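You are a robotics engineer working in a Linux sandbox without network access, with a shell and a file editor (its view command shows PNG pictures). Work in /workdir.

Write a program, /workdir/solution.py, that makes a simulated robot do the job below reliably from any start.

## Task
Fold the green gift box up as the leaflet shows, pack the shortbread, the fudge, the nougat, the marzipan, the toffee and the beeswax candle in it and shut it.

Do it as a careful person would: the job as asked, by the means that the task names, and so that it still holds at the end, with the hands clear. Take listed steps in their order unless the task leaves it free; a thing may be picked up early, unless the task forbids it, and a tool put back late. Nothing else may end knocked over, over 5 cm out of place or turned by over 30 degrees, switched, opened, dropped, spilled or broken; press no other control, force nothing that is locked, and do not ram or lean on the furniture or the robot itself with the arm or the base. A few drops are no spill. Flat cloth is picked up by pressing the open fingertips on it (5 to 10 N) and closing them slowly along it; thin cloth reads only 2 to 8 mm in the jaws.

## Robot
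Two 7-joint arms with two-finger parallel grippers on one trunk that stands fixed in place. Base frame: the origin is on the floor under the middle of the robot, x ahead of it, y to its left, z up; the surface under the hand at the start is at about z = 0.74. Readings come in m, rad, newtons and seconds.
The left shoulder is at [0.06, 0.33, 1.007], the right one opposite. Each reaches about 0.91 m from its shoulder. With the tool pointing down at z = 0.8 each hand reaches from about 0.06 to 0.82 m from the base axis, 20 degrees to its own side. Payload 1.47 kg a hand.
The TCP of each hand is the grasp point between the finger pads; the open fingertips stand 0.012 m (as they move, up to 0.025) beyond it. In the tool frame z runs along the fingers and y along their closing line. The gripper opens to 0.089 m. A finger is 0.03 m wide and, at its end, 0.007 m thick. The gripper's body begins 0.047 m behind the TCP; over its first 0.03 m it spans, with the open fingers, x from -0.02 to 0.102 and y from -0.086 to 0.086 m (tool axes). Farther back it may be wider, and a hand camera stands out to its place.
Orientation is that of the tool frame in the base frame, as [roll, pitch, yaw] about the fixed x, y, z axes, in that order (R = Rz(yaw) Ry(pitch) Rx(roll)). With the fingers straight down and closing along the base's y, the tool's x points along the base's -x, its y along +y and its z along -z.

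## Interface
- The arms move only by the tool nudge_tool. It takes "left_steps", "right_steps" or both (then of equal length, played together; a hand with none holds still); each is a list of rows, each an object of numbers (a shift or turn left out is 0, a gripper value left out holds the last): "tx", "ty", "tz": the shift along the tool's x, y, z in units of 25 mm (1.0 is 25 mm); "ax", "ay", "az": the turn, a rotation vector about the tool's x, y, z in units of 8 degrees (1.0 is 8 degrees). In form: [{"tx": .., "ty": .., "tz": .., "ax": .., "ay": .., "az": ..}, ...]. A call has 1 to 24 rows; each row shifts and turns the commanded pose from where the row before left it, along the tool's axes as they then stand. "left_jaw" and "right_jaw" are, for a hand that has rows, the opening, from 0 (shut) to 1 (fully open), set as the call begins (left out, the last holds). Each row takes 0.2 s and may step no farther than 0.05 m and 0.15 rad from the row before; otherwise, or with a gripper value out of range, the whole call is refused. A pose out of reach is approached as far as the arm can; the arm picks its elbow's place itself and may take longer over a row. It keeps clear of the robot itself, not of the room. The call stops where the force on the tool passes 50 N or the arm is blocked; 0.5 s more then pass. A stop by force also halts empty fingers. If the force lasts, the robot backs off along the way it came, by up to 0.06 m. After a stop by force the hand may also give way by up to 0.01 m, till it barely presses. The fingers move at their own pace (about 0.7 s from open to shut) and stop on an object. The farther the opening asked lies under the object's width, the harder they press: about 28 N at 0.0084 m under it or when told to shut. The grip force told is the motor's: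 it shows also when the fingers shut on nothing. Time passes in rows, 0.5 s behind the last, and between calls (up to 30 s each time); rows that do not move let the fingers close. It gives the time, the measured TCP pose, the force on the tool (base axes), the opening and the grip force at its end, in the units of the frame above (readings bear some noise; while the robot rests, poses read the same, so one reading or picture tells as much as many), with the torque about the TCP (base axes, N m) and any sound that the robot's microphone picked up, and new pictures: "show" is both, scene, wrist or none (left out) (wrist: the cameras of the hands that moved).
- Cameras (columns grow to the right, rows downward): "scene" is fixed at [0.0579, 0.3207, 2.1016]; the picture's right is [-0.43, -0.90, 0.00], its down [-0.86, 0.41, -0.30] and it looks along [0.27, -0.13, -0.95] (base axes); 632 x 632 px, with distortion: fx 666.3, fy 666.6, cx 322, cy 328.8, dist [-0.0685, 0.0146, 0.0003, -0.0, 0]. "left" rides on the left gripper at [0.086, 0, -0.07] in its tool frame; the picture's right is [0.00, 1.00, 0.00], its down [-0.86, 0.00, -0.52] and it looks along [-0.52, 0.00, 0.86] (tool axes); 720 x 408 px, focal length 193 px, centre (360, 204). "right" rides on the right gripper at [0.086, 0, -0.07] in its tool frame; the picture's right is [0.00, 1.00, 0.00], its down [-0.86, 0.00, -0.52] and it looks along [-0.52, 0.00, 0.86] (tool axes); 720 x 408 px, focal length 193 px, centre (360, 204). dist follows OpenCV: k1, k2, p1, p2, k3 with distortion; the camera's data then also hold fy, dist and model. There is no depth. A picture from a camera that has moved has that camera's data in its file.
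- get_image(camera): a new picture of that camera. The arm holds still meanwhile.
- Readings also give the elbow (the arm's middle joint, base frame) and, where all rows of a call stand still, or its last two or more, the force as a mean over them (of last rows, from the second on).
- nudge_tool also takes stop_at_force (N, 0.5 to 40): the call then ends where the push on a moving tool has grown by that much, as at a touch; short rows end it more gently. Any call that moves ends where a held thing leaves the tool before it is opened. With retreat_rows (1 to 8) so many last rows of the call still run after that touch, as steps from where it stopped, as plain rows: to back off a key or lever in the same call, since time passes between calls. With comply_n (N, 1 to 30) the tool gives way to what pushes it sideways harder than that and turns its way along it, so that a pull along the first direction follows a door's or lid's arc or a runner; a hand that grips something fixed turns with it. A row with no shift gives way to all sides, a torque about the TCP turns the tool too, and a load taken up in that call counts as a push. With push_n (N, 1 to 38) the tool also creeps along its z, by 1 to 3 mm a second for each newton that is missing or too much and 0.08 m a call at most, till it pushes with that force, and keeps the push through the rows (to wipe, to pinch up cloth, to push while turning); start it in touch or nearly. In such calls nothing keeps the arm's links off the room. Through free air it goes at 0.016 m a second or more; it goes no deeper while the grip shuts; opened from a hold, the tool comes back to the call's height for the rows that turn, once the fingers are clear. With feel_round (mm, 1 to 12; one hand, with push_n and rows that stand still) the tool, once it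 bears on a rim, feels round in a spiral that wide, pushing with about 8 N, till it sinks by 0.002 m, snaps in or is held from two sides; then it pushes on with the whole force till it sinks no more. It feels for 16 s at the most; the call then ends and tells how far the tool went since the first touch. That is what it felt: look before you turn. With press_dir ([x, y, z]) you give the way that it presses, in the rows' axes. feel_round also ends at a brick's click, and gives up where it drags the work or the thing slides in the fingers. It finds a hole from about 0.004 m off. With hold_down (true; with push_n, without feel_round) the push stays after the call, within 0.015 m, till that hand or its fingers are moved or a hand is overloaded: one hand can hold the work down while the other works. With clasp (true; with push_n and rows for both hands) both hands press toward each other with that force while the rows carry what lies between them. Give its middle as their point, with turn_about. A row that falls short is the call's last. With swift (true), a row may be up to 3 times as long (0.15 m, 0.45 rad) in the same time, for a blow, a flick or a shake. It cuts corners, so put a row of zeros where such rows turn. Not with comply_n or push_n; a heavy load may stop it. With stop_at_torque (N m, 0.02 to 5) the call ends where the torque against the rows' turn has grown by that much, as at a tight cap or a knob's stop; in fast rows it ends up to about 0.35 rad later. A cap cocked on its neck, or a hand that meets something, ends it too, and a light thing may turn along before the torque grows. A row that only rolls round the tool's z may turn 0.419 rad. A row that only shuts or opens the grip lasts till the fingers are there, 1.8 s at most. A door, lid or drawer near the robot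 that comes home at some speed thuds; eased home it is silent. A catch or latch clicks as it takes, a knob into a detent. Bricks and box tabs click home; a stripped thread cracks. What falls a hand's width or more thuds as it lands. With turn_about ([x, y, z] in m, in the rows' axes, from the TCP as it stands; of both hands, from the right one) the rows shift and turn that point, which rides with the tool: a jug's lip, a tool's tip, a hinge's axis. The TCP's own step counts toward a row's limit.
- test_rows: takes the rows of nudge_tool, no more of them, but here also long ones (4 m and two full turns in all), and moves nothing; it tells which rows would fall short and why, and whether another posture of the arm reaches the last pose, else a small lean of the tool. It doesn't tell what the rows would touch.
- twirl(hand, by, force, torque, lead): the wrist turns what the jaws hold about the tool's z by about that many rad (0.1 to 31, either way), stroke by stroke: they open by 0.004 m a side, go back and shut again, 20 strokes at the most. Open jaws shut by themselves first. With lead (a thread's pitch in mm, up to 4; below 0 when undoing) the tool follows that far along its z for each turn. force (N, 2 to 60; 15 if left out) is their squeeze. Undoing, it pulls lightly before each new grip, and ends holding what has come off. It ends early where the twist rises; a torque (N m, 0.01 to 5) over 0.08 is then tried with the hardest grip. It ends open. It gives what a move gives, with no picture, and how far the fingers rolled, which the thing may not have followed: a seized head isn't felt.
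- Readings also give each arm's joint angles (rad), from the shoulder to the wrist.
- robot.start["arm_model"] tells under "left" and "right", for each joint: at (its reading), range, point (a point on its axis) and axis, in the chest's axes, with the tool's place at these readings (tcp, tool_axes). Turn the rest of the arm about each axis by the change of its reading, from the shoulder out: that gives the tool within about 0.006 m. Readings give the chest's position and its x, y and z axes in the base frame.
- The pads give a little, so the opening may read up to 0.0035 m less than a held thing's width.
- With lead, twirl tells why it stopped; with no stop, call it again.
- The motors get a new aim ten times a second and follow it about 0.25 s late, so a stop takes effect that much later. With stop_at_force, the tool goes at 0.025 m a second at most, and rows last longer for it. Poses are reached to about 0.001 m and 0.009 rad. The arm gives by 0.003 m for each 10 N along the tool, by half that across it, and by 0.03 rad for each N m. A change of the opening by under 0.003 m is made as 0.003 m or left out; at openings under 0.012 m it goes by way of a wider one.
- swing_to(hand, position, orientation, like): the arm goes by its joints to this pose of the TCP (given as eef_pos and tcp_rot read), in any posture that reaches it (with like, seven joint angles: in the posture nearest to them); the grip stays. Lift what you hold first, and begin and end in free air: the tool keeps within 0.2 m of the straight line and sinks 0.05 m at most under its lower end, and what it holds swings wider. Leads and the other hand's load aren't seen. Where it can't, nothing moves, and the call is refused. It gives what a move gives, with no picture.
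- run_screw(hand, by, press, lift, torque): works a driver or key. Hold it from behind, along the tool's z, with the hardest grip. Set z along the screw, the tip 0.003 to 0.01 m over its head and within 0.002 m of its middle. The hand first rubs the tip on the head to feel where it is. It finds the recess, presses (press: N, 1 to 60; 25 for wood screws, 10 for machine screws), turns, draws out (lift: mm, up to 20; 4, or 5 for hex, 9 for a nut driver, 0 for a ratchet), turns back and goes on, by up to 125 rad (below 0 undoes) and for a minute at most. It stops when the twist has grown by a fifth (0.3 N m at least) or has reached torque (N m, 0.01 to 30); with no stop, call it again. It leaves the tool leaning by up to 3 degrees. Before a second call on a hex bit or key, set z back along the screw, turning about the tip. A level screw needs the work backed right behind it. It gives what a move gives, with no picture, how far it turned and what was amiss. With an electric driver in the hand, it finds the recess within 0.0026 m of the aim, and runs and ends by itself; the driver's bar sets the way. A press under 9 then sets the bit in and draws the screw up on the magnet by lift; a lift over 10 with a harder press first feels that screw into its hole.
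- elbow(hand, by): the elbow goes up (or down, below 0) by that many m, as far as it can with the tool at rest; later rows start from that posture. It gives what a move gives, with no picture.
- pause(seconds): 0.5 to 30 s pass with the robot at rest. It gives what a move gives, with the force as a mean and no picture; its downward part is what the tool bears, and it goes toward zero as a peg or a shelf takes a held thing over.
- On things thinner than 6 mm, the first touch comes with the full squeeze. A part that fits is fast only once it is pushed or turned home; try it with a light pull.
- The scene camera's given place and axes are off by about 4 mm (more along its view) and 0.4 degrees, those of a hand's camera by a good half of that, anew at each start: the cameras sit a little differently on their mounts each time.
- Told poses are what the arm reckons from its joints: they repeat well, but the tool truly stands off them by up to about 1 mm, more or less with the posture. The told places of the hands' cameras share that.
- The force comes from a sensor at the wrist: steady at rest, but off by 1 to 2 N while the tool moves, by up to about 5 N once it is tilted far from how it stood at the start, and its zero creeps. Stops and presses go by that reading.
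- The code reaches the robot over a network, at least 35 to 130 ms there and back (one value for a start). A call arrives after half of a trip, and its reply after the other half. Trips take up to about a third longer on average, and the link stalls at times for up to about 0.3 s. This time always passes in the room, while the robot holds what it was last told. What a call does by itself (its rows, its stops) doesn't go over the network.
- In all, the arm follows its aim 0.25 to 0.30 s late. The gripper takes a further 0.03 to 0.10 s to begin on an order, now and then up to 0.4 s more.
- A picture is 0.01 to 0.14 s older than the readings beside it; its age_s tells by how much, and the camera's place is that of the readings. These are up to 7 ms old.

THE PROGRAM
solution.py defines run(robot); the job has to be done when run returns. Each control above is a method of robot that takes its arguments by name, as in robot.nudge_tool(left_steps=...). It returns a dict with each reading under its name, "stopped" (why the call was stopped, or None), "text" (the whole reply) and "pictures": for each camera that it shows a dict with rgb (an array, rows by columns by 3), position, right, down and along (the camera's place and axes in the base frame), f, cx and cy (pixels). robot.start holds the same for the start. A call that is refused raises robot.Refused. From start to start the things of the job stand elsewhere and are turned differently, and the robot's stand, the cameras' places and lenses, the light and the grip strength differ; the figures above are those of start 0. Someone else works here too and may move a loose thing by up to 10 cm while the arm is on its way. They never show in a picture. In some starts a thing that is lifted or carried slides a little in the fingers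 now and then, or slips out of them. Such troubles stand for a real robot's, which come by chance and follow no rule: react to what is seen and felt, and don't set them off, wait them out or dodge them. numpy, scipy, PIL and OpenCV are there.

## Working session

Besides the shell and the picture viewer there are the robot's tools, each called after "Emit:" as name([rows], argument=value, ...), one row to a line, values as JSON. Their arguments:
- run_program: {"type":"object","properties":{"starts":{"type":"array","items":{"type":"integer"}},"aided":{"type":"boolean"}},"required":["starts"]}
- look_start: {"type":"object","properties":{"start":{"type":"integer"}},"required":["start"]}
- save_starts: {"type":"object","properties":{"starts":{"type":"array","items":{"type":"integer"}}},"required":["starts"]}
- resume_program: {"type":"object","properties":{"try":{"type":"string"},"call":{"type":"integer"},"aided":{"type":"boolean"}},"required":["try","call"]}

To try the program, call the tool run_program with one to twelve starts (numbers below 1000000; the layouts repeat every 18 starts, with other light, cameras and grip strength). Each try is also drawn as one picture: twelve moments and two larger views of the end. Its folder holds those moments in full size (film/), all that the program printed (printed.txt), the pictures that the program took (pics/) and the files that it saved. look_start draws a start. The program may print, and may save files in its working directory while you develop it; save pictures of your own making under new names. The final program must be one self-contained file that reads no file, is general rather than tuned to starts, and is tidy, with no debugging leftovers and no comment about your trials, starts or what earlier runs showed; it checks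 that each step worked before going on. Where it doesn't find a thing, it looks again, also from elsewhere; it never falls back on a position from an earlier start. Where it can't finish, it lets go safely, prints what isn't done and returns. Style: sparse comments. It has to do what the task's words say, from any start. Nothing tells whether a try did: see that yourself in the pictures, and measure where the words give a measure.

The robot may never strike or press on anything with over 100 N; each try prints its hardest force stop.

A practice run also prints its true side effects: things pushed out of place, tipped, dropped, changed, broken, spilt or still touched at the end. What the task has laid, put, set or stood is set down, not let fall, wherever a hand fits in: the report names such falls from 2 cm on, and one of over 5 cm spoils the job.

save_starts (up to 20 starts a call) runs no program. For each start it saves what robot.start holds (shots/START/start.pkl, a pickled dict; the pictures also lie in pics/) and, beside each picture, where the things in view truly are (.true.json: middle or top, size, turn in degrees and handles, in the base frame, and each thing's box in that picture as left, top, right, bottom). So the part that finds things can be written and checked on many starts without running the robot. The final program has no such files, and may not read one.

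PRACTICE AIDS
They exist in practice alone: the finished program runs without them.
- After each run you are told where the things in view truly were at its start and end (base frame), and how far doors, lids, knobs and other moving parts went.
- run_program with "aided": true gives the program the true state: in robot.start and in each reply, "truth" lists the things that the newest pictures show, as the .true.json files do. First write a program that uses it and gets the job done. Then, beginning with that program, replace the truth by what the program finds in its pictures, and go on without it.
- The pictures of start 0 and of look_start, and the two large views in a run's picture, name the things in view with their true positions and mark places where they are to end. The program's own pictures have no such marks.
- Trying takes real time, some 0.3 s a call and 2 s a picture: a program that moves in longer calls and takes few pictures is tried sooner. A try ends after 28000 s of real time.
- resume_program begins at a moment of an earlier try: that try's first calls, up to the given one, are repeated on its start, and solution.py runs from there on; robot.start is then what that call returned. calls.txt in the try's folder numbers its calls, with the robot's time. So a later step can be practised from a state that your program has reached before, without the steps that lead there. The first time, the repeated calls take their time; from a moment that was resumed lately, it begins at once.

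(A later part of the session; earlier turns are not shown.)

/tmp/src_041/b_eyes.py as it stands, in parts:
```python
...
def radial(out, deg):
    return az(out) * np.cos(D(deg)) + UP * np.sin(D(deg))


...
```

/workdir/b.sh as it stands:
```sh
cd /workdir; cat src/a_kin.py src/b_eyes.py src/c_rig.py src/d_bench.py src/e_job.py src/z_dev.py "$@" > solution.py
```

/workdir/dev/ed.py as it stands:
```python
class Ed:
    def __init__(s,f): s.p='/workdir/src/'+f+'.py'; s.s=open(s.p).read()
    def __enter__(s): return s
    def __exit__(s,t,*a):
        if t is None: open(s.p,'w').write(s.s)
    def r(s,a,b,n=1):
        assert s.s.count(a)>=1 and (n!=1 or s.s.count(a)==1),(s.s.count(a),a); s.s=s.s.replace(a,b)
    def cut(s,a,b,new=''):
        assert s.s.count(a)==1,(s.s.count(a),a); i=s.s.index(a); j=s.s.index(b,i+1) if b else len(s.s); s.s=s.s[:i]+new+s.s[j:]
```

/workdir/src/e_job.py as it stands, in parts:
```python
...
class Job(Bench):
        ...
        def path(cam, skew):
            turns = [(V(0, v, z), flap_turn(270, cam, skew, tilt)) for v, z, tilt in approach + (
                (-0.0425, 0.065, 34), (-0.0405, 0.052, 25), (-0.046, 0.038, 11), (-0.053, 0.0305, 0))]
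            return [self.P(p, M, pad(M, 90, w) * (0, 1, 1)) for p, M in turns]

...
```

```bash
cd /workdir; python - <<'E'
import sys; sys.path.insert(0,'/workdir/dev')
from ed import Ed
with Ed('e_job') as e:
    e.r("radial(270, a) * 7, corner)","radial(270, a) * 9, corner)")
    e.r("np.linspace(first, 92, 20)","np.linspace(first, 91, 20)")
E
grep -B9 -A4 'passed its limit' runs/041_start{33,41}/log.txt -h | cut -c1-150; grep -B10 -A6 'arms would meet' runs/041_start26/log.txt | cut -c1-150;  grep -B5 -A3 'RETRY out of' runs/041_start28/log.txt | cut -c1-250; grep -h -B3 'passed its limit' runs/0{39,40}_start*/log.txt | cut -c1-110
```

```text
#39 see () t=66.5 agree=[240.  22.] d=[-0.7  0.6  0.1] err [ 0.7 -0.3 -0.1] ns=89 nfe=-38 nbe=-38
#41 pinch t=69.4 r p=[-95.6  -0.1  28. ] F=[ 0.3  0.1 -0.1]  
#46 see () t=73.2 agree=[240.  42.] d=[ 1.1  0.5 -0.1] err [ 0.8  0.2 -0.2] ns=89 nfe=-38 nbe=-38
arrange left score 0.78 cost 0.00 0.15 moves 2 hold (0, -0.05, 0.003) -90.0 [25. -0.  0.]
#51 see () t=101.5 agree=[286.  42.] d=[-1.5 -0.5  0.2] err [-0.6 -0.2 -0.1] ns=89 nfe=-38 nbe=-38(-4)?
#53 hold t=104.7 r p=[  1.1 -50.1   3.6] F=[ 1.1  0.9 31.2]  
#55 see () t=104.7 agree=[210.  41.] d=[ 0.1  0.8 -0.1] err [-0.5  0.5 -0.2] ns=89 nfe=-38 nbe=-42?
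#57 in t=107.5 l p=[144.1   4.9   0.9] F=[ 4.2 -0.1  0.2]  
#58 in t=108.7 l p=[141.4   5.9   3.1] F=[10.9 -0.4 -0.8]  
   stopped: stopped in row 4 (right hand): the force on the tool passed its limit at 50 N (the readings are from after the stop); the commanded pose i
RETRY stopped in row 4 (right hand): the force
#63 see ('far side', 'far front ear', 'far back ear') t=116.5 agree=[334.  21.] d=[-5.1 -0.8  1.2] err [-0.7  0.7  0. ] ns=88 nfe=-38 nbe=-43(+4)? fs=
arrange left score 1.00 cost 0.00 0.19 moves 2 hold (0, -0.05, 0.003) -90.0 [33. -0.  0.]
#67 see () t=123.6 agree=[287.  37.] d=[-0.3  0.1 -0.1] err [-1.   0.8 -0. ] ns=88 nfe=-38 nbe=-39? fs=1 ffe=0
--
arrange right score 1.00 cost 0.00 0.19 moves 2 hold (0.045, 0.02, 0.003) 90.0 [-33.   0.   0.]
#17 see () t=35.5 agree=[221.  40.] d=[ 1.   0.1 -0.1] err [ 2.2 -0.9 -0.3] 
#19 hold t=38.7 l p=[44.7 20.5  2.6] F=[-0.1 -0.3 29.8]  
#21 see () t=38.7 agree=[176.  30.] d=[ 0.2 -0.3  0.3] err [ 2.4 -1.2 -0. ] 
#23 in t=41.6 r p=[-144.5   -4.5    0.5] F=[-4.6 -1.   2.4]  
#24 in t=43.3 r p=[-143.2   -4.6   -0.1] F=[-14.2  -2.2   4.9]  
#25 a42 t=44.9 r p=[-132.6   -4.6   25.4] F=[-15.   -2.8   4.7]  
#26 a72 t=46.2 r p=[-109.    -4.5   45.2] F=[-8.8 -2.3 12.3]  
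#29 over t=52.3 r p=[-80.4  -5.4  25.4] F=[-3.4 -0.6  1.3]  
   stopped: stopped in row 8 (left hand): the force on the tool passed its limit at 50 N (the readings are from after the stop); the commanded pose is
RETRY stopped in row 8 (left hand): the force 
#34 see ('near side', 'near front ear', 'near back ear') t=61.0 agree=[267.  26.] d=[4.8 4.6 0.1] err [ 2.3 -0.6  0.1] ns=74 nfe=0 nbe=0(-5)
arrange right score 1.00 cost 0.00 0.19 moves 2 hold (0.045, 0.02, 0.003) 90.0 [-33.   0.   0.]
resync [-2.6 -0.6 -1.1] [-0.006  0.001 -0.001]
#29 over t=53.5 r p=[-78.7  -4.8  25.6] F=[-3.4 -2.3  2.1]  
#31 squash t=56.3 r p=[-58.2  -3.8  18.2] F=[-19.8  -7.3  15.5]  nbe=-48 nfe=-48 ns=153
#35 see ('near side', 'near front ear', 'near back ear') t=62.0 agree=[205.  18.] d=[7.3 1.5 0.6] err [-1.8 -1.1 -0.1] ns=88 nfe=-37 nbe=-37
STEP folding the far side ('far side',)
berth [0.431 0.052 3.87 ] [0.02 0.06 0.  ]
arrange right score 0.80 cost 0.00 0 moves 1 90.0
#39 see () t=66.5 agree=[218.  44.] d=[-0.3  0.1 -0. ] err [-1.1 -1.  -0.2] ns=88 nfe=-37 nbe=-37
#41 pinch t=69.5 r p=[-96.4  -0.2  27.8] F=[-0.3 -0.1  0.3]  
#46 see () t=74.3 agree=[191.  55.] d=[-0.7 -1.7  0.1] err [-2.8 -1.7 -0.1] ns=88 nfe=-37 nbe=-37(+5)
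arrange left score 0.99 cost 0.00 0.21 moves 2 hold (0, -0.05, 0.003) -150.0 [33. -0.  0.]
RETRY the arms would meet
#50 see ('far side', 'far front ear', 'far back ear') t=89.9 agree=[185.  29.] d=[ 1.5  2.1 -0.3] err [-1.4  0.3 -0.3] ns=88 nfe=-37 nbe=-37 fs=0 fbe=
arrange left score 1.00 cost 0.00 0.19 moves 2 hold (0, -0.05, 0.003) -90.0 [33. -0.  0.]
#55 see () t=101.6 agree=[250.  38.] d=[ 0.5 -0.2 -0.3] err [-0.9  0.1 -0.6] ns=88 nfe=-37 nbe=-36? fs=0 fbe=0
#57 hold t=105.0 r p=[  0.  -50.8   1.8] F=[ 0.1 -0.1 28.6]  
#59 see () t=105.0 agree=[205.  21.] d=[ 0.2  0.  -0.1] err [-0.7 -0.8 -0.7] ns=88 nfe=-37 nbe=-39? fs=0 fbe=0
#61 in t=108.0 l p=[144.5   4.4   1. ] F=[ 4.4 -0.7  0.6]  
#432 set 0.0424 18.4 t=680.3 r p=[-50.1 -31.5   8.7] F=[ 0.3 -0.   0.3]  
#435 spot1 toffee 0.71 local [-50.9 -29.9   3. ] 0 err [-1.  2.] 7 tilt 0 z [0.743, 0.762]
STEP packing the beeswax candle ('beeswax candle',)
arrange right score 1.00 cost 0.00 0 moves 1 -170.0
   | right hand out of reach, approached as far as the arm can: row 13 (row 13: the arm would meet the robot's body; short by 0.01 m and 0.14 rad)
RETRY out of reach
#441 see ('back wall', 'front wall') t=696.3 agree=[129.  19.] d=[ 0.7 -0.8 -0. ] err [-0.   0.2 -0.3] base=1 fw=87(+3)? wt=86? iw=98? bw=38? tuck=53 ns=91? nfe=90? nbe=85? nwg=97? fs=90? ffe=90? fbe=85? fwg=94(+6)
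arrange right score 1.00 cost 0.04 0 moves 1 -140.0
arrange right score 1.00 cost 0.00 0 moves 1 -170.0
#83 see () t=132.8 agree=[162.  31.] d=[ 1.9 -0.3  0.3] err [ 0.6 -1.2 -0.1] ns=88 nfe=-37 nbe=-37 fs=81 ffe=-
#83 hold t=132.8 r p=[ -0.4 -49.3   2.9] F=[-2.9 -1.4 33.8]  ffe=-32 fs=81 nbe=-37 nfe=-37 ns=88
ear -1 1 90.0 [ 9. -5.  0.]
   stopped: stopped in row 11 (right hand): the force on the tool passed its limit at 50 N (the readings are f
--
#230 hold t=347.0 l p=[  0.2 111.9   0.7] F=[ 0.9 -0.8 33.2]  
#232 see () t=347.0 agree=[178.  19.] d=[-0.1  0.   0.1] err [-0.1  0.5 -0.1] fw=90(-6) wt=80 iw=98(-4) ns=90?
#235 tip 15 t=351.3 r p=[  0.2 -64.4  72.8] F=[-0.2 -4.1  1. ]  
   stopped: stopped in row 5 (left hand): the force on the tool passed its limit at 68 N (the readings are fro
--
#154 hold t=260.2 l p=[ 0.  47.4  2.7] F=[-0.3  2.8 32.1]  fbe=84 fs=85 fw=51 iw=62 nbe=84 ns=85 wt=8
#157 roll t=265.1 r p=[ -0.1 -42.7  66.4] F=[-0.5 -1.7  1.7]  fbe=84 ffe=89 fw=87 iw=69 nbe=84 nfe=89 wt=9
#159 roll t=267.0 r p=[  0.  -47.7  33.9] F=[0.2 6.7 3.6]  fbe=84 ffe=89 fw=87 iw=114 nbe=84 nfe=89 wt=15
   stopped: stopped in row 2 (left hand): the force on the tool passed its limit at 50 N (the readings are fro
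--
#476 outside t=755.9 r p=[   1.1 -120.9   82.9] F=[-1.1 -0.2  0. ]  bw=90 fbe=90 fw=89 iw=94 lid=66 nbe=90 tuc
#478 tucked t=759.2 r p=[  0.8 -79.2  53.5] F=[-0.2 -3.1  0.2]  bw=88 ffe=90 fw=89 iw=94 lid=67 nfe=90 tuck=92
#480 down t=760.9 l p=[ 0.8 37.4 37.3] F=[-0.4  2.3  4. ]  bw=87 fbe=89 fw=89 iw=94 lid=80 nbe=89 tuck=94 wt=8
   stopped: stopped in row 17 (right hand): the force on the tool passed its limit at 63 N (the readings are f
--
#128 see () t=226.1 agree=[135.  24.] d=[ 0.2 -0.2  0. ] err [ 1.  -0.5  0.4] ns=79 nfe=84? nbe=82 fs=80 ffe=8
#130 in t=229.3 r p=[   0.  -176.5    0.7] F=[-0.3 -2.8  3.8]  
#131 in t=230.5 r p=[   0.5 -175.     0.4] F=[ -3.3 -13.2   6. ]  
   stopped: stopped in row 4 (left hand): the force on the tool passed its limit at 50 N (the readings are fro
--
#25 a42 t=46.0 r p=[-132.7   -4.3   25.9] F=[-14.8  -2.4   4.7]  
#26 a72 t=47.2 r p=[-108.4   -4.2   45.4] F=[-7.9 -0.7 12.4]  
#29 over t=54.0 r p=[-79.9  -4.2  24.8] F=[-3.9 -0.1  1.4]  
   stopped: stopped in row 9 (left hand): the force on the tool passed its limit at 50 N (the readings are fro
--
#176 w 0.013 0.0224 23.2 t=261.0 r p=[  1.2 -66.5  36.4] F=[-4.   2.5 17.3]  
#178 w 0 0.0209 23.2 t=262.2 r p=[  1.1 -67.3  34.4] F=[-3.6  2.5 16.5]  fbe=83 ffe=90 fw=90 iw=121 nbe=82 nfe
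#179 w 0.02 0.0232 10.8 t=264.0 r p=[  0.4 -65.9  25.9] F=[-0.8  2.3  4.6]  
   stopped: stopped in row 5 (left hand): the force on the tool passed its limit at 50 N (the readings are fro
```

```bash
cd /workdir; sh b.sh; export OMP_NUM_THREADS=1; time python dev/fake.py 11 15 2>&1 | tail -12 | cut -c1-200; rm -rf /tmp/src_046; cp -r src /tmp/src_046
```

```text
11 t=659 n=291+143 cpu=23 gap=0.020 LR/.22LR/.16|R|(.53,.21,10)RL|L|L|R|L|R|R|RL|(.53,.12,10)RLR|R|L|R/.20|L|LR|RRRR|RRRR|RRRR|RRRR|RR/.22RR|RR/.18RRR|LLR []
15 t=704 n=297+139 cpu=42 gap=0.017 LRLR|R|(.45,.12,0)RL|L|L|R|R|R|R|RL|(.45,.03,4)RLR|R|L|R|L|LR|RRRR|RRRR|RRRR|RRRR|RRRR|RR/.22RRR|LLR []
real	0m42.823s
user	1m5.504s
sys	0m0.226s
```

Emit:
run_program(starts=[55,61,63,66,67,68,56,58,65,69,59,64], aided=true)

```text
start 55: the program ran to its end; ended at 726 s after 470 calls; force stops 0; side effects: none; picture: runs/046_start55/film.png
truly, at the start (base frame, m): green gift box middle [0.505, 0.124, 0.741], turned -3.0 degrees; shortbread middle [0.5, -0.26, 0.75], turned -166.0 degrees; green gift box inside top [0.506, 0.126, 0.743], turned -3.0 degrees; fudge middle [0.384, -0.073, 0.75], turned 151.0 degrees; nougat middle [0.407, -0.262, 0.75], turned 117.0 degrees; marzipan middle [0.466, -0.13, 0.749], turned 106.0 degrees; toffee middle [0.534, -0.118, 0.749], turned 14.0 degrees; beeswax candle middle [0.572, -0.193, 0.75], turned 70.0 degrees; green gift box left side middle [0.385, 0.132, 0.741], turned to 0.0 degrees (shut 90.0, open 0.0); orange flat plug middle [0.535, -0.357, 0.745], turned -86.0 degrees; green gift box left back ear middle [0.391, 0.232, 0.741], turned to 0.0 degrees (shut 90.0, open 0.0); green gift box back wall middle [0.512, 0.225, 0.741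], turned to -0.0 degrees (shut 90.0, open 0.0); green gift box front wall middle [0.499, 0.024, 0.741], turned to -0.0 degrees (shut 90.0, open 0.0); green gift box left front ear middle [0.379, 0.029, 0.741], turned to -0.0 degrees (shut 90.0, open 0.0); green gift box wall top middle [0.498, -0.004, 0.741], turned to -0.0 degrees (shut 90.0, open 0.0); orange charging lead middle [0.437, -0.386, 0.742]
truly, at the end (base frame, m): green gift box middle [0.463, 0.055, 0.741], turned 6.0 degrees; orange charging lead middle [0.437, -0.386, 0.742]; orange flat plug middle [0.535, -0.357, 0.745], turned -86.0 degrees; green gift box wall top middle [0.47, -0.018, 0.79], turned to 87.8 degrees (shut 90.0, open 0.0); orange round plug middle [0.538, -0.403, 0.746], turned -86.0 degrees; green gift box front wall middle [0.471, -0.021, 0.766], turned to 89.4 degrees (shut 90.0, open 0.0); green gift box inner wall middle [0.47, -0.014, 0.766], turned to 91.4 degrees (shut 90.0, open 0.0); green gift box lid flap middle [0.469, -0.01, 0.771], turned to 87.2 degrees (shut 90.0, open 0.0); red charging lead middle [0.444, -0.486, 0.742]; red flat plug middle [0.541, -0.457, 0.745], turned -86.0 degrees; green gift box left side middle [0.366, 0.045, 0.766], turned to 89.2 degrees (shut 90.0, open 0.0); green gift box left lid wing middle [0.372, 0.05, 0.772], turned to 92.7 degrees (shut 90.0, open 0.0); green gift box right front ear middle [0.538, -0.011, 0.766], turned to 89.6 degrees (shut 90.0, open 0.0); green gift box lid middle [0.462, 0.062, 0.79], turned to 92.3 degrees (shut 90.0, open 0.0); red round plug middle [0.544, -0.502, 0.746], turned -86.0 degrees; yellow flat plug middle [0.547, -0.556, 0.745], turned -86.0 degrees
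truly, parts that move: green gift box left side turns from 90 (shut) to 0 (open) degrees: 0 at the start, 0 to 159.6 on the way, 89.2 at the end; green gift box left back ear turns from 90 (shut) to 0 (open) degrees: 0 at the start, -74.2 to 171.6 on the way, 89.4 at the end; green gift box back wall turns from 90 (shut) to 0 (open) degrees: -0 at the start, -0.1 to 90.5 on the way, 87.3 at the end; green gift box front wall turns from 90 (shut) to 0 (open) degrees: -0 at the start, -0 to 91.2 on the way, 89.4 at the end; green gift box left front ear turns from 90 (shut) to 0 (open) degrees: -0 at the start, -74.2 to 158.9 on the way, 89.6 at the end; green gift box wall top turns from 90 (shut) to 0 (open) degrees: -0 at the start, -0 to 88.3 on the way, 87.8 at the end; green gift box left lid wing turns from 90 (shut) to 0 (open) degrees: 0 at the start, 0 to 166.5 on the way, 92.7 at the end; green gift box lid turns from 90 (shut) to 0 (open) degrees: 0 at the start, 0 to 92.4 on the way, 92.3 at the end

start 61: the program ran to its end; ended at 821 s after 492 calls; force stops 0; side effects: gift toffee was dropped, not set down; toffee was let fall 5 cm into its place; picture: runs/046_start61/film.png
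truly, at the start (base frame, m): green gift box middle [0.354, 0.166, 0.741], turned -2.0 degrees; shortbread middle [0.314, -0.097, 0.75], turned -147.0 degrees; green gift box inside top [0.354, 0.167, 0.743], turned -2.0 degrees; fudge middle [0.464, -0.114, 0.75], turned -67.0 degrees; nougat middle [0.28, -0.19, 0.75], turned -99.0 degrees; marzipan middle [0.386, -0.088, 0.749], turned 73.0 degrees; toffee middle [0.544, -0.119, 0.749], turned 79.0 degrees; beeswax candle middle [0.385, -0.18, 0.75], turned -57.0 degrees; orange flat plug middle [0.457, -0.288, 0.745], turned -86.0 degrees; brushroll leaflet middle [0.682, -0.111, 0.873], turned 94.0 degrees; orange round plug middle [0.46, -0.334, 0.746], turned -86.0 degrees; red flat plug middle [0.463, -0.387, 0.745], turned -86.0 degrees; red round plug middle [0.466, -0.433, 0.746], turned -86.0 degrees; green gift box right side middle [0.474, 0.162, 0.741], turned to 0.0 degrees (shut 90.0, open 0.0); orange charging lead middle [0.359, -0.317, 0.742]; green gift box right back ear middle [0.477, 0.262, 0.741], turned to 0.0 degrees (shut 90.0, open 0.0)
truly, at the end (base frame, m): green gift box middle [0.421, 0.048, 0.741], turned 10.0 degrees; shortbread middle [0.363, 0.068, 0.753], turned 99.0 degrees; green gift box inside top [0.421, 0.049, 0.743], turned 10.0 degrees; fudge middle [0.417, 0.081, 0.753], turned -81.0 degrees; nougat middle [0.467, 0.085, 0.753], turned -80.0 degrees; marzipan middle [0.427, 0.019, 0.752], turned 101.0 degrees; toffee middle [0.394, 0.003, 0.752], turned -169.0 degrees; beeswax candle middle [0.385, -0.18, 0.75], turned -57.0 degrees; green gift box wall top middle [0.433, -0.025, 0.79], turned to 88.3 degrees (shut 90.0, open 0.0); green gift box front wall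 middle [0.434, -0.028, 0.766], turned to 89.4 degrees (shut 90.0, open 0.0); green gift box left side middle [0.325, 0.031, 0.766], turned to 89.2 degrees (shut 90.0, open 0.0); green gift box left back ear middle [0.34, 0.109, 0.766], turned to 87.0 degrees (shut 90.0, open 0.0); green gift box right side middle [0.516, 0.064, 0.766], turned to 89.2 degrees (shut 90.0, open 0.0); green gift box back wall middle [0.405, 0.142, 0.756], turned to 37.6 degrees (shut 90.0, open 0.0); green gift box right back ear middle [0.477, 0.132, 0.766], turned to 88.6 degrees (shut 90.0, open 0.0); green gift box left lid wing middle [0.304, 0.193, 0.831], turned to 94.9 degrees (shut 90.0, open 0.0)
truly, parts that move: green gift box right side turns from 90 (shut) to 0 (open) degrees: 0 at the start, 0 to 158.3 on the way, 89.2 at the end; green gift box right back ear turns from 90 (shut) to 0 (open) degrees: 0 at the start, -69.9 to 172 on the way, 88.6 at the end; green gift box back wall turns from 90 (shut) to 0 (open) degrees: -0 at the start, -0.1 to 89.8 on the way, 37.6 at the end; green gift box right front ear turns from 90 (shut) to 0 (open) degrees: -0 at the start, -70 to 156.5 on the way, 89.6 at the end; green gift box front wall turns from 90 (shut) to 0 (open) degrees: -0 at the start, -0 to 90.6 on the way, 89.4 at the end; green gift box right lid wing turns from 90 (shut) to 0 (open) degrees: 0 at the start, 0 to 168.7 on the way, 95 at the end; green gift box lid turns from 90 (shut) to 0 (open) degrees: 0 at the start, 0 to 0.2 on the way, 0.1 at the end; green gift box left lid wing turns from 90 (shut) to 0 (open) degrees: 0 at the start, 0 to 168 on the way, 94.9 at the end
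Not done: packing the toffee and all that follows (repeating it does not help).

start 63: the program ran to its end; ended at 804 s after 506 calls; force stops 0; side effects: none; picture: runs/046_start63/film.png
truly, at the start (base frame, m): green gift box middle [0.57, 0.235, 0.741], turned 6.0 degrees; shortbread middle [0.588, -0.188, 0.75], turned -5.0 degrees; green gift box inside top [0.57, 0.236, 0.743], turned 6.0 degrees; fudge middle [0.45, -0.014, 0.75], turned -43.0 degrees; nougat middle [0.521, -0.112, 0.75], turned 136.0 degrees; marzipan middle [0.621, -0.093, 0.749], turned 174.0 degrees; toffee middle [0.572, -0.027, 0.749], turned -64.0 degrees; beeswax candle middle [0.679, -0.169, 0.75], turned 61.0 degrees; green gift box left side middle [0.45, 0.223, 0.741], turned to -0.0 degrees (shut 90.0, open 0.0); green gift box left front ear middle [0.461, 0.121, 0.741], turned to -0.0 degrees (shut 90.0, open 0.0); green gift box front wall middle [0.58, 0.134, 0.741], turned to -0.0 degrees (shut 90.0, open 0.0); orange charging lead middle [0.487, -0.314, 0.742]; green gift box wall top middle [0.583, 0.107, 0.741], turned to -0.0 degrees (shut 90.0, open 0.0); green gift box left back ear middle [0.441, 0.322, 0.741], turned to 0.0 degrees (shut 90.0, open 0.0); green gift box inner wall middle [0.586, 0.08, 0.741], turned to -0.0 degrees (shut 90.0, open 0.0); green gift box back wall middle [0.56, 0.335, 0.741], turned to -0.0 degrees (shut 90.0, open 0.0)
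truly, at the end (base frame, m): green gift box middle [0.5, 0.126, 0.741], turned 5.0 degrees; orange charging lead middle [0.487, -0.314, 0.742]; red charging lead middle [0.486, -0.414, 0.742]; orange flat plug middle [0.586, -0.292, 0.745], turned -91.0 degrees; orange round plug middle [0.586, -0.338, 0.746], turned -91.0 degrees; red flat plug middle [0.585, -0.392, 0.745], turned -91.0 degrees; red round plug middle [0.585, -0.438, 0.746], turned -91.0 degrees; green gift box wall top middle [0.506, 0.053, 0.79], turned to 87.3 degrees (shut 90.0, open 0.0); green gift box front wall middle [0.506, 0.049, 0.766], turned to 89.4 degrees (shut 90.0, open 0.0); green gift box inner wall middle [0.505, 0.057, 0.766], turned to 91.9 degrees (shut 90.0, open 0.0); green gift box lid flap middle [0.505, 0.061, 0.771], turned to 87.4 degrees (shut 90.0, open 0.0); green gift box left back ear middle [0.424, 0.193, 0.766], turned to 89.4 degrees (shut 90.0, open 0.0); yellow flat plug middle [0.585, -0.492, 0.745], turned -91.0 degrees; green gift box back wall middle [0.493, 0.203, 0.766], turned to 87.3 degrees (shut 90.0, open 0.0); green gift box left side middle [0.403, 0.118, 0.766], turned to 89.1 degrees (shut 90.0, open 0.0); green gift box left lid wing middle [0.409, 0.122, 0.772], turned to 95.2 degrees (shut 90.0, open 0.0)
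truly, parts that move: green gift box left side turns from 90 (shut) to 0 (open) degrees: -0 at the start, -0 to 158.8 on the way, 89.1 at the end; green gift box left front ear turns from 90 (shut) to 0 (open) degrees: -0 at the start, -71.5 to 158.3 on the way, 89.6 at the end; green gift box front wall turns from 90 (shut) to 0 (open) degrees: -0 at the start, -0 to 90.8 on the way, 89.4 at the end; green gift box wall top turns from 90 (shut) to 0 (open) degrees: -0 at the start, -0 to 88 on the way, 87.3 at the end; green gift box left back ear turns from 90 (shut) to 0 (open) degrees: 0 at the start, -71.5 to 171.8 on the way, 89.4 at the end; green gift box inner wall turns from 90 (shut) to 0 (open) degrees: -0 at the start, -0.4 to 126.9 on the way, 91.9 at the end; green gift box back wall turns from 90 (shut) to 0 (open) degrees: -0 at the start, -0.1 to 90.5 on the way, 87.3 at the end; green gift box left lid wing turns from 90 (shut) to 0 (open) degrees: 0 at the start, -0.3 to 171 on the way, 95.2 at the end

start 66: the program ran to its end; ended at 731 s after 472 calls; force stops 0; side effects: none; picture: runs/046_start66/film.png
truly, at the start (base frame, m): green gift box middle [0.497, 0.208, 0.741], turned -12.0 degrees; shortbread middle [0.459, -0.217, 0.75], turned -113.0 degrees; green gift box inside top [0.498, 0.209, 0.743], turned -12.0 degrees; fudge middle [0.636, -0.121, 0.75], turned -25.0 degrees; nougat middle [0.522, -0.073, 0.75], turned 42.0 degrees; marzipan middle [0.622, -0.041, 0.749], turned 75.0 degrees; toffee middle [0.447, -0.083, 0.749], turned -173.0 degrees; beeswax candle middle [0.578, -0.196, 0.75], turned 88.0 degrees; green gift box left side middle [0.379, 0.232, 0.741], turned to -0.0 degrees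 (shut 90.0, open 0.0); green gift box left front ear middle [0.358, 0.132, 0.741], turned to -0.0 degrees (shut 90.0, open 0.0); green gift box front wall middle [0.477, 0.109, 0.741], turned to -0.0 degrees (shut 90.0, open 0.0); green gift box wall top middle [0.471, 0.082, 0.741], turned to -0.0 degrees (shut 90.0, open 0.0); green gift box left back ear middle [0.4, 0.33, 0.741], turned to 0.0 degrees (shut 90.0, open 0.0); green gift box inner wall middle [0.466, 0.056, 0.741], turned to -0.0 degrees (shut 90.0, open 0.0); green gift box back wall middle [0.518, 0.306, 0.741], turned to -0.0 degrees (shut 90.0, open 0.0); green gift box right side middle [0.615, 0.183, 0.741], turned to 0.0 degrees (shut 90.0, open 0.0)
truly, at the end (base frame, m): green gift box middle [0.468, 0.053, 0.741], turned 4.0 degrees; green gift box inside top [0.468, 0.054, 0.743], turned 4.0 degrees; orange charging lead middle [0.499, -0.336, 0.742]; green gift box wall top middle [0.474, -0.021, 0.79], turned to 87.2 degrees (shut 90.0, open 0.0); green gift box front wall middle [0.474, -0.024, 0.766], turned to 89.4 degrees (shut 90.0, open 0.0); red charging lead middle [0.508, -0.436, 0.742]; green gift box inner wall middle [0.473, -0.017, 0.766], turned to 91.9 degrees (shut 90.0, open 0.0); green gift box lid flap middle [0.473, -0.012, 0.771], turned to 87.3 degrees (shut 90.0, open 0.0); orange flat plug middle [0.595, -0.304, 0.745], turned -85.0 degrees; orange round plug middle [0.6, -0.35, 0.746], turned -85.0 degrees; green gift box left side middle [0.372, 0.046, 0.766], turned to 89.2 degrees (shut 90.0, open 0.0); green gift box right front ear middle [0.541, -0.016, 0.766], turned to 89.6 degrees (shut 90.0, open 0.0); green gift box left lid wing middle [0.377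, 0.05, 0.772], turned to 92.7 degrees (shut 90.0, open 0.0); red flat plug middle [0.604, -0.404, 0.745], turned -85.0 degrees; green gift box lid middle [0.468, 0.06, 0.79], turned to 92.2 degrees (shut 90.0, open 0.0); red round plug middle [0.609, -0.449, 0.746], turned -85.0 degrees
truly, parts that move: green gift box left side turns from 90 (shut) to 0 (open) degrees: -0 at the start, -0 to 158.1 on the way, 89.2 at the end; green gift box left front ear turns from 90 (shut) to 0 (open) degrees: -0 at the start, -69.3 to 155 on the way, 89.6 at the end; green gift box front wall turns from 90 (shut) to 0 (open) degrees: -0 at the start, -0 to 91.2 on the way, 89.4 at the end; green gift box wall top turns from 90 (shut) to 0 (open) degrees: -0 at the start, -0 to 88 on the way, 87.2 at the end; green gift box left back ear turns from 90 (shut) to 0 (open) degrees: 0 at the start, -69.2 to 172 on the way, 89.4 at the end; green gift box inner wall turns from 90 (shut) to 0 (open) degrees: -0 at the start, -1.1 to 125.3 on the way, 91.9 at the end; green gift box back wall turns from 90 (shut) to 0 (open) degrees: -0 at the start, -0.1 to 90.5 on the way, 87.3 at the end; green gift box right side turns from 90 (shut) to 0 (open) degrees: 0 at the start, 0 to 158.2 on the way, 89.2 at the end

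start 67: the program ran to its end; ended at 780 s after 488 calls; force stops 0; side effects: none; picture: runs/046_start67/film.png
truly, at the start (base frame, m): green gift box middle [0.426, 0.218, 0.741], turned 33.0 degrees; shortbread middle [0.474, -0.091, 0.75], turned -49.0 degrees; green gift box inside top [0.425, 0.219, 0.743], turned 33.0 degrees; fudge middle [0.443, -0.168, 0.75], turned -14.0 degrees; nougat middle [0.389, -0.022, 0.75], turned -4.0 degrees; marzipan middle [0.366, -0.129, 0.749], turned -66.0 degrees; toffee middle [0.516, -0.004, 0.749], turned 85.0 degrees; beeswax candle middle [0.554, -0.142, 0.75], turned 58.0 degrees; green gift box front wall middle [0.481, 0.133, 0.741], turned to -0.0 degrees (shut 90.0, open 0.0); green gift box wall top middle [0.496, 0.11, 0.741], turned to -0.0 degrees (shut 90.0, open 0.0); green gift box inner wall middle [0.511, 0.088, 0.741], turned to -0.0 degrees (shut 90.0, open 0.0); green gift box left side middle [0.325, 0.152, 0.741], turned to -0.0 degrees (shut 90.0, open 0.0); green gift box left front ear middle [0.381, 0.066, 0.741], turned to -0.0 degrees (shut 90.0, open 0.0); green gift box back wall middle [0.372, 0.302, 0.741], turned to -0.0 degrees (shut 90.0, open 0.0); green gift box right side middle [0.528, 0.283, 0.741], turned to 0.0 degrees (shut 90.0, open 0.0); green gift box right front ear middle [0.583, 0.197, 0.741], turned to -0.0 degrees (shut 90.0, open 0.0)
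truly, at the end (base frame, m): green gift box middle [0.447, 0.109, 0.741], turned 9.0 degrees; orange charging lead middle [0.42, -0.311, 0.742]; orange flat plug middle [0.517, -0.28, 0.745], turned -85.0 degrees; red charging lead middle [0.428, -0.411, 0.742]; orange round plug middle [0.521, -0.326, 0.746], turned -85.0 degrees; red flat plug middle [0.525, -0.38, 0.745], turned -85.0 degrees; red round plug middle [0.529, -0.425, 0.746], turned -85.0 degrees; green gift box wall top middle [0.459, 0.037, 0.79], turned to 87.4 degrees (shut 90.0, open 0.0); yellow flat plug middle [0.533, -0.479, 0.745], turned -85.0 degrees; green gift box front wall middle [0.459, 0.034, 0.766], turned to 89.4 degrees (shut 90.0, open 0.0); green gift box inner wall middle [0.458, 0.041, 0.766], turned to 91.7 degrees (shut 90.0, open 0.0); green gift box lid flap middle [0.458, 0.045, 0.771], turned to 87.3 degrees (shut 90.0, open 0.0); green gift box right front ear middle [0.526, 0.048, 0.766], turned to 89.6 degrees (shut 90.0, open 0.0); green gift box left side middle [0.351, 0.094, 0.766], turned to 89.2 degrees (shut 90.0, open 0.0); green gift box left lid wing middle [0.357, 0.099, 0.772], turned to 94.1 degrees (shut 90.0, open 0.0); green gift box back wall middle [0.434, 0.186, 0.766], turned to 87.3 degrees (shut 90.0, open 0.0)
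truly, parts that move: green gift box front wall turns from 90 (shut) to 0 (open) degrees: -0 at the start, -0 to 90.9 on the way, 89.4 at the end; green gift box wall top turns from 90 (shut) to 0 (open) degrees: -0 at the start, -0 to 88.6 on the way, 87.4 at the end; green gift box inner wall turns from 90 (shut) to 0 (open) degrees: -0 at the start, -0.6 to 127.2 on the way, 91.7 at the end; green gift box left side turns from 90 (shut) to 0 (open) degrees: -0 at the start, -0 to 159.7 on the way, 89.2 at the end; green gift box left front ear turns from 90 (shut) to 0 (open) degrees: -0 at the start, -74.6 to 159.5 on the way, 89.6 at the end; green gift box back wall turns from 90 (shut) to 0 (open) degrees: -0 at the start, -0.1 to 90.5 on the way, 87.3 at the end; green gift box right side turns from 90 (shut) to 0 (open) degrees: 0 at the start, 0 to 158.4 on the way, 89.1 at the end; green gift box right front ear turns from 90 (shut) to 0 (open) degrees: -0 at the start, -70.2 to 155.9 on the way, 89.6 at the end

start 68: the program ran to its end; ended at 818 s after 487 calls; force stops 0; side effects: none; picture: runs/046_start68/film.png
truly, at the start (base frame, m): green gift box middle [0.477, 0.208, 0.741], turned -7.0 degrees; shortbread middle [0.353, -0.007, 0.75], turned -55.0 degrees; green gift box inside top [0.477, 0.21, 0.743], turned -7.0 degrees; fudge middle [0.455, -0.045, 0.75], turned -44.0 degrees; nougat middle [0.361, -0.09, 0.75], turned -2.0 degrees; marzipan middle [0.393, -0.211, 0.749], turned 175.0 degrees; toffee middle [0.495, -0.186, 0.749], turned -158.0 degrees; beeswax candle middle [0.574, -0.012, 0.75], turned -28.0 degrees; orange flat plug middle [0.492, -0.277, 0.745], turned -91.0 degrees; orange round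 plug middle [0.491, -0.323, 0.746], turned -91.0 degrees; orange charging lead middle [0.392, -0.298, 0.742]; green gift box back wall middle [0.49, 0.308, 0.741], turned to -0.0 degrees (shut 90.0, open 0.0); red flat plug middle [0.49, -0.377, 0.745], turned -91.0 degrees; green gift box left back ear middle [0.37, 0.323, 0.741], turned to 0.0 degrees (shut 90.0, open 0.0); green gift box left side middle [0.357, 0.223, 0.741], turned to -0.0 degrees (shut 90.0, open 0.0); green gift box lid middle [0.502, 0.403, 0.741], turned to 0.0 degrees (shut 90.0, open 0.0)
truly, at the end (base frame, m): orange charging lead middle [0.392, -0.298, 0.742]; orange flat plug middle [0.492, -0.277, 0.745], turned -91.0 degrees; orange round plug middle [0.491, -0.323, 0.746], turned -91.0 degrees; red charging lead middle [0.391, -0.398, 0.742]; red flat plug middle [0.49, -0.377, 0.745], turned -91.0 degrees; red round plug middle [0.489, -0.423, 0.746], turned -91.0 degrees; yellow flat plug middle [0.488, -0.477, 0.745], turned -91.0 degrees; green gift box wall top middle [0.482, 0.027, 0.79], turned to 86.5 degrees (shut 90.0, open 0.0); green gift box front wall middle [0.482, 0.024, 0.766], turned to 89.4 degrees (shut 90.0, open 0.0); green gift box inner wall middle [0.481, 0.031, 0.766], turned to 92.7 degrees (shut 90.0, open 0.0); green gift box lid flap middle [0.481, 0.036, 0.771], turned to 87.3 degrees (shut 90.0, open 0.0); green gift box right front ear middle [0.549, 0.033, 0.766], turned to 89.6 degrees (shut 90.0, open 0.0); green gift box left side middle [0.38, 0.094, 0.766], turned to 89.1 degrees (shut 90.0, open 0.0); green gift box left lid wing middle [0.385, 0.098, 0.772], turned to 93.5 degrees (shut 90.0, open 0.0); green gift box lid middle [0.476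, 0.108, 0.79], turned to 92.2 degrees (shut 90.0, open 0.0); green gift box back wall middle [0.47, 0.178, 0.766], turned to 87.3 degrees (shut 90.0, open 0.0)
truly, parts that move: green gift box back wall turns from 90 (shut) to 0 (open) degrees: -0 at the start, -0.1 to 90.5 on the way, 87.3 at the end; green gift box left back ear turns from 90 (shut) to 0 (open) degrees: 0 at the start, -72.6 to 172 on the way, 89.4 at the end; green gift box left side turns from 90 (shut) to 0 (open) degrees: -0 at the start, -0 to 159.1 on the way, 89.1 at the end; green gift box lid turns from 90 (shut) to 0 (open) degrees: 0 at the start, 0 to 92.2 on the way, 92.2 at the end; green gift box right back ear turns from 90 (shut) to 0 (open) degrees: 0 at the start, -64.9 to 171.4 on the way, 89.4 at the end; green gift box left lid wing turns from 90 (shut) to 0 (open) degrees: 0 at the start, 0 to 167.8 on the way, 93.5 at the end; green gift box lid flap turns from 90 (shut) to 0 (open) degrees: -0 at the start, -0 to 102.7 on the way, 87.3 at the end; green gift box right lid wing turns from 90 (shut) to 0 (open) degrees: 0 at the start, 0 to 165.2 on the way, 93.5 at the end

start 56: the program ran to its end; ended at 857 s after 519 calls; force stops 2, the hardest at 50 N; side effects: none; picture: runs/046_start56/film.png
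truly, at the start (base frame, m): green gift box middle [0.363, 0.218, 0.741], turned 9.0 degrees; shortbread middle [0.418, -0.008, 0.75], turned -18.0 degrees; green gift box inside top [0.363, 0.22, 0.743], turned 9.0 degrees; fudge middle [0.33, -0.045, 0.75], turned 142.0 degrees; nougat middle [0.365, -0.179, 0.75], turned -70.0 degrees; marzipan middle [0.43, -0.073, 0.749], turned -168.0 degrees; toffee middle [0.435, -0.15, 0.749], turned -155.0 degrees; beeswax candle middle [0.281, -0.147, 0.75], turned 12.0 degrees; green gift box right front ear middle [0.499, 0.136, 0.741], turned to -0.0 degrees (shut 90.0, open 0.0); green gift box right side middle [0.482, 0.238, 0.741], turned to 0.0 degrees (shut 90.0, open 0.0); green gift box front wall middle [0.38, 0.119, 0.741], turned to -0.0 degrees (shut 90.0, open 0.0); green gift box wall top middle [0.384, 0.092, 0.741], turned to -0.0 degrees (shut 90.0, open 0.0); green gift box inner wall middle [0.388, 0.065, 0.741], turned to -0.0 degrees (shut 90.0, open 0.0); green gift box right back ear middle [0.466, 0.336, 0.741], turned to 0.0 degrees (shut 90.0, open 0.0); orange flat plug middle [0.437, -0.225, 0.745], turned -90.0 degrees; green gift box back wall middle [0.347, 0.317, 0.741], turned to -0.0 degrees (shut 90.0, open 0.0)
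truly, at the end (base frame, m): orange charging lead middle [0.338, -0.249, 0.742]; orange round plug middle [0.438, -0.271, 0.746], turned -90.0 degrees; orange flat plug middle [0.437, -0.225, 0.745], turned -90.0 degrees; red charging lead middle [0.339, -0.349, 0.742]; red flat plug middle [0.438, -0.325, 0.745], turned -90.0 degrees; red round plug middle [0.439, -0.371, 0.746], turned -90.0 degrees; yellow flat plug middle [0.439, -0.425, 0.745], turned -90.0 degrees; green gift box wall top middle [0.42, 0.042, 0.79], turned to 87.8 degrees (shut 90.0, open 0.0); green gift box front wall middle [0.421, 0.039, 0.766], turned to 89.4 degrees (shut 90.0, open 0.0); green gift box inner wall middle [0.42, 0.046, 0.766], turned to 91.3 degrees (shut 90.0, open 0.0); green gift box lid flap middle [0.42, 0.051, 0.771], turned to 87.3 degrees (shut 90.0, open 0.0); green gift box right front ear middle [0.488, 0.046, 0.766], turned to 89.6 degrees (shut 90.0, open 0.0); green gift box back wall middle [0.412, 0.193, 0.766], turned to 87.3 degrees (shut 90.0, open 0.0); brushroll leaflet middle [0.672, -0.061, 0.873], turned 90.0 degrees; green gift box right back ear middle [0.482, 0.193, 0.766], turned to 89.4 degrees (shut 90.0, open 0.0); green gift box left side middle [0.32, 0.11, 0.766], turned to 89.2 degrees (shut 90.0, open 0.0)
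truly, parts that move: green gift box right front ear turns from 90 (shut) to 0 (open) degrees: -0 at the start, -70 to 158.9 on the way, 89.6 at the end; green gift box right side turns from 90 (shut) to 0 (open) degrees: 0 at the start, 0 to 158.3 on the way, 89.2 at the end; green gift box front wall turns from 90 (shut) to 0 (open) degrees: -0 at the start, -0 to 90.6 on the way, 89.4 at the end; green gift box wall top turns from 90 (shut) to 0 (open) degrees: -0 at the start, -0 to 88.6 on the way, 87.8 at the end; green gift box inner wall turns from 90 (shut) to 0 (open) degrees: -0 at the start, -0 to 126.8 on the way, 91.3 at the end; green gift box right back ear turns from 90 (shut) to 0 (open) degrees: 0 at the start, -69.9 to 172 on the way, 89.4 at the end; green gift box back wall turns from 90 (shut) to 0 (open) degrees: -0 at the start, -0.3 to 90.5 on the way, 87.3 at the end; green gift box right lid wing turns from 90 (shut) to 0 (open) degrees: 0 at the start, 0 to 167.2 on the way, 94.2 at the end

start 58: the program ran to its end; ended at 804 s after 505 calls; force stops 0; side effects: none; picture: runs/046_start58/film.png
truly, at the start (base frame, m): green gift box middle [0.393, 0.248, 0.741], turned -6.0 degrees; shortbread middle [0.273, -0.192, 0.75], turned 72.0 degrees; green gift box inside top [0.394, 0.249, 0.743], turned -6.0 degrees; fudge middle [0.299, -0.007, 0.75], turned -24.0 degrees; nougat middle [0.394, -0.115, 0.75], turned 68.0 degrees; marzipan middle [0.299, -0.088, 0.749], turned -65.0 degrees; toffee middle [0.389, -0.196, 0.749], turned -166.0 degrees; beeswax candle middle [0.446, -0.025, 0.75], turned 1.0 degrees; orange flat plug middle [0.401, -0.261, 0.745], turned -93.0 degrees; orange round plug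 middle [0.399, -0.307, 0.746], turned -93.0 degrees; brushroll leaflet middle [0.645, -0.111, 0.873], turned 87.0 degrees; orange charging lead middle [0.301, -0.278, 0.742]; red flat plug middle [0.396, -0.36, 0.745], turned -93.0 degrees; green gift box front wall middle [0.384, 0.147, 0.741], turned to -0.0 degrees (shut 90.0, open 0.0); green gift box wall top middle [0.381, 0.12, 0.741], turned to -0.0 degrees (shut 90.0, open 0.0); green gift box right side middle [0.514, 0.236, 0.741], turned to 0.0 degrees (shut 90.0, open 0.0)
truly, at the end (base frame, m): orange flat plug middle [0.401, -0.261, 0.745], turned -93.0 degrees; orange round plug middle [0.399, -0.307, 0.746], turned -93.0 degrees; orange charging lead middle [0.301, -0.278, 0.742]; red flat plug middle [0.396, -0.36, 0.745], turned -93.0 degrees; red charging lead middle [0.296, -0.378, 0.742]; red round plug middle [0.394, -0.406, 0.746], turned -93.0 degrees; yellow flat plug middle [0.391, -0.46, 0.745], turned -93.0 degrees; green gift box wall top middle [0.404, 0.042, 0.79], turned to 87.1 degrees (shut 90.0, open 0.0); green gift box front wall middle [0.404, 0.039, 0.766], turned to 89.4 degrees (shut 90.0, open 0.0); brushroll leaflet middle [0.645, -0.111, 0.873], turned 87.0 degrees; green gift box inner wall middle [0.403, 0.046, 0.766], turned to 92.0 degrees (shut 90.0, open 0.0); green gift box lid flap middle [0.403, 0.05, 0.771], turned to 87.4 degrees (shut 90.0, open 0.0); green gift box right front ear middle [0.471, 0.05, 0.766], turned to 89.6 degrees (shut 90.0, open 0.0); gift box leaflet middle [0.67, 0.339, 0.873], turned -92.0 degrees; green gift box back wall middle [0.385, 0.192, 0.766], turned to 87.3 degrees (shut 90.0, open 0.0); green gift box right back ear middle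 [0.455, 0.196, 0.766], turned to 89.4 degrees (shut 90.0, open 0.0)
truly, parts that move: green gift box front wall turns from 90 (shut) to 0 (open) degrees: -0 at the start, -0 to 90.7 on the way, 89.4 at the end; green gift box wall top turns from 90 (shut) to 0 (open) degrees: -0 at the start, -0 to 87.6 on the way, 87.1 at the end; green gift box right side turns from 90 (shut) to 0 (open) degrees: 0 at the start, 0 to 158.2 on the way, 89.1 at the end; green gift box right front ear turns from 90 (shut) to 0 (open) degrees: -0 at the start, -69.7 to 153.9 on the way, 89.6 at the end; green gift box inner wall turns from 90 (shut) to 0 (open) degrees: -0 at the start, -0 to 126.5 on the way, 92 at the end; green gift box back wall turns from 90 (shut) to 0 (open) degrees: -0 at the start, -0.3 to 90.5 on the way, 87.3 at the end; green gift box right back ear turns from 90 (shut) to 0 (open) degrees: 0 at the start, -69.7 to 172 on the way, 89.4 at the end; green gift box right lid wing turns from 90 (shut) to 0 (open) degrees: 0 at the start, 0 to 167.1 on the way, 94.3 at the end

start 65: the program ran to its end; ended at 1649 s after 1054 calls; force stops 1, the hardest at 70 N; side effects: none; picture: runs/046_start65/film.png
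truly, at the start (base frame, m): green gift box middle [0.569, 0.21, 0.741], turned 34.0 degrees; shortbread middle [0.523, -0.231, 0.75], turned 151.0 degrees; green gift box inside top [0.568, 0.211, 0.743], turned 34.0 degrees; fudge middle [0.487, -0.125, 0.75], turned 158.0 degrees; nougat middle [0.412, -0.136, 0.75], turned 113.0 degrees; marzipan middle [0.487, -0.019, 0.749], turned -14.0 degrees; toffee middle [0.637, -0.226, 0.749], turned -133.0 degrees; beeswax candle middle [0.617, -0.061, 0.75], turned 61.0 degrees; orange flat plug middle [0.56, -0.316, 0.745], turned -95.0 degrees; orange charging lead middle [0.46, -0.331, 0.742]; orange round plug middle [0.557, -0.362, 0.746], turned -95.0 degrees; green gift box left side middle [0.469, 0.143, 0.741], turned to -0.0 degrees (shut 90.0, open 0.0); red flat plug middle [0.552, -0.416, 0.745], turned -95.0 degrees; green gift box left back ear middle [0.414, 0.227, 0.741], turned to 0.0 degrees (shut 90.0, open 0.0); red charging lead middle [0.452, -0.431, 0.742]; green gift box left front ear middle [0.525, 0.058, 0.741], turned to -0.0 degrees (shut 90.0, open 0.0)
truly, at the end (base frame, m): green gift box middle [0.472, 0.099, 0.741], turned 4.0 degrees; green gift box inside top [0.471, 0.101, 0.743], turned 4.0 degrees; orange charging lead middle [0.46, -0.331, 0.742]; red charging lead middle [0.452, -0.431, 0.742]; orange flat plug middle [0.56, -0.316, 0.745], turned -95.0 degrees; orange round plug middle [0.557, -0.362, 0.746], turned -95.0 degrees; red flat plug middle [0.552, -0.416, 0.745], turned -95.0 degrees; green gift box wall top middle [0.477, 0.026, 0.789], turned to 91.3 degrees (shut 90.0, open 0.0); green gift box front wall middle [0.477, 0.022, 0.766], turned to 89.4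 degrees (shut 90.0, open 0.0); red round plug middle [0.549, -0.462, 0.746], turned -95.0 degrees; green gift box inner wall middle [0.476, 0.029, 0.766], turned to 87.9 degrees (shut 90.0, open 0.0); green gift box lid flap middle [0.476, 0.034, 0.771], turned to 87.4 degrees (shut 90.0, open 0.0); green gift box right front ear middle [0.544, 0.03, 0.766], turned to 89.6 degrees (shut 90.0, open 0.0); yellow flat plug middle [0.544, -0.516, 0.745], turned -95.0 degrees; green gift box left side middle [0.375, 0.092, 0.766], turned to 89.8 degrees (shut 90.0, open 0.0); green gift box left lid wing middle [0.38, 0.097, 0.772], turned to 92.0 degrees (shut 90.0, open 0.0)
truly, parts that move: green gift box left side turns from 90 (shut) to 0 (open) degrees: -0 at the start, -0 to 157.7 on the way, 89.8 at the end; green gift box left back ear turns from 90 (shut) to 0 (open) degrees: 0 at the start, -68.2 to 172 on the way, 89.4 at the end; green gift box left front ear turns from 90 (shut) to 0 (open) degrees: -0 at the start, -68.2 to 157.5 on the way, 89.6 at the end; green gift box back wall turns from 90 (shut) to 0 (open) degrees: -0 at the start, -2 to 90.5 on the way, 87.3 at the end; green gift box lid turns from 90 (shut) to 0 (open) degrees: -0 at the start, -0.1 to 92.1 on the way, 92.1 at the end; green gift box left lid wing turns from 90 (shut) to 0 (open) degrees: 0 at the start, -2.3 to 165.2 on the way, 92 at the end; green gift box lid flap turns from 90 (shut) to 0 (open) degrees: -0 at the start, -0 to 103.4 on the way, 87.4 at the end; green gift box right lid wing turns from 90 (shut) to 0 (open) degrees: 0 at the start, 0 to 166.2 on the way, 92.8 at the end

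start 69: the program ran to its end; ended at 763 s after 474 calls; force stops 0; side effects: none; picture: runs/046_start69/film.png
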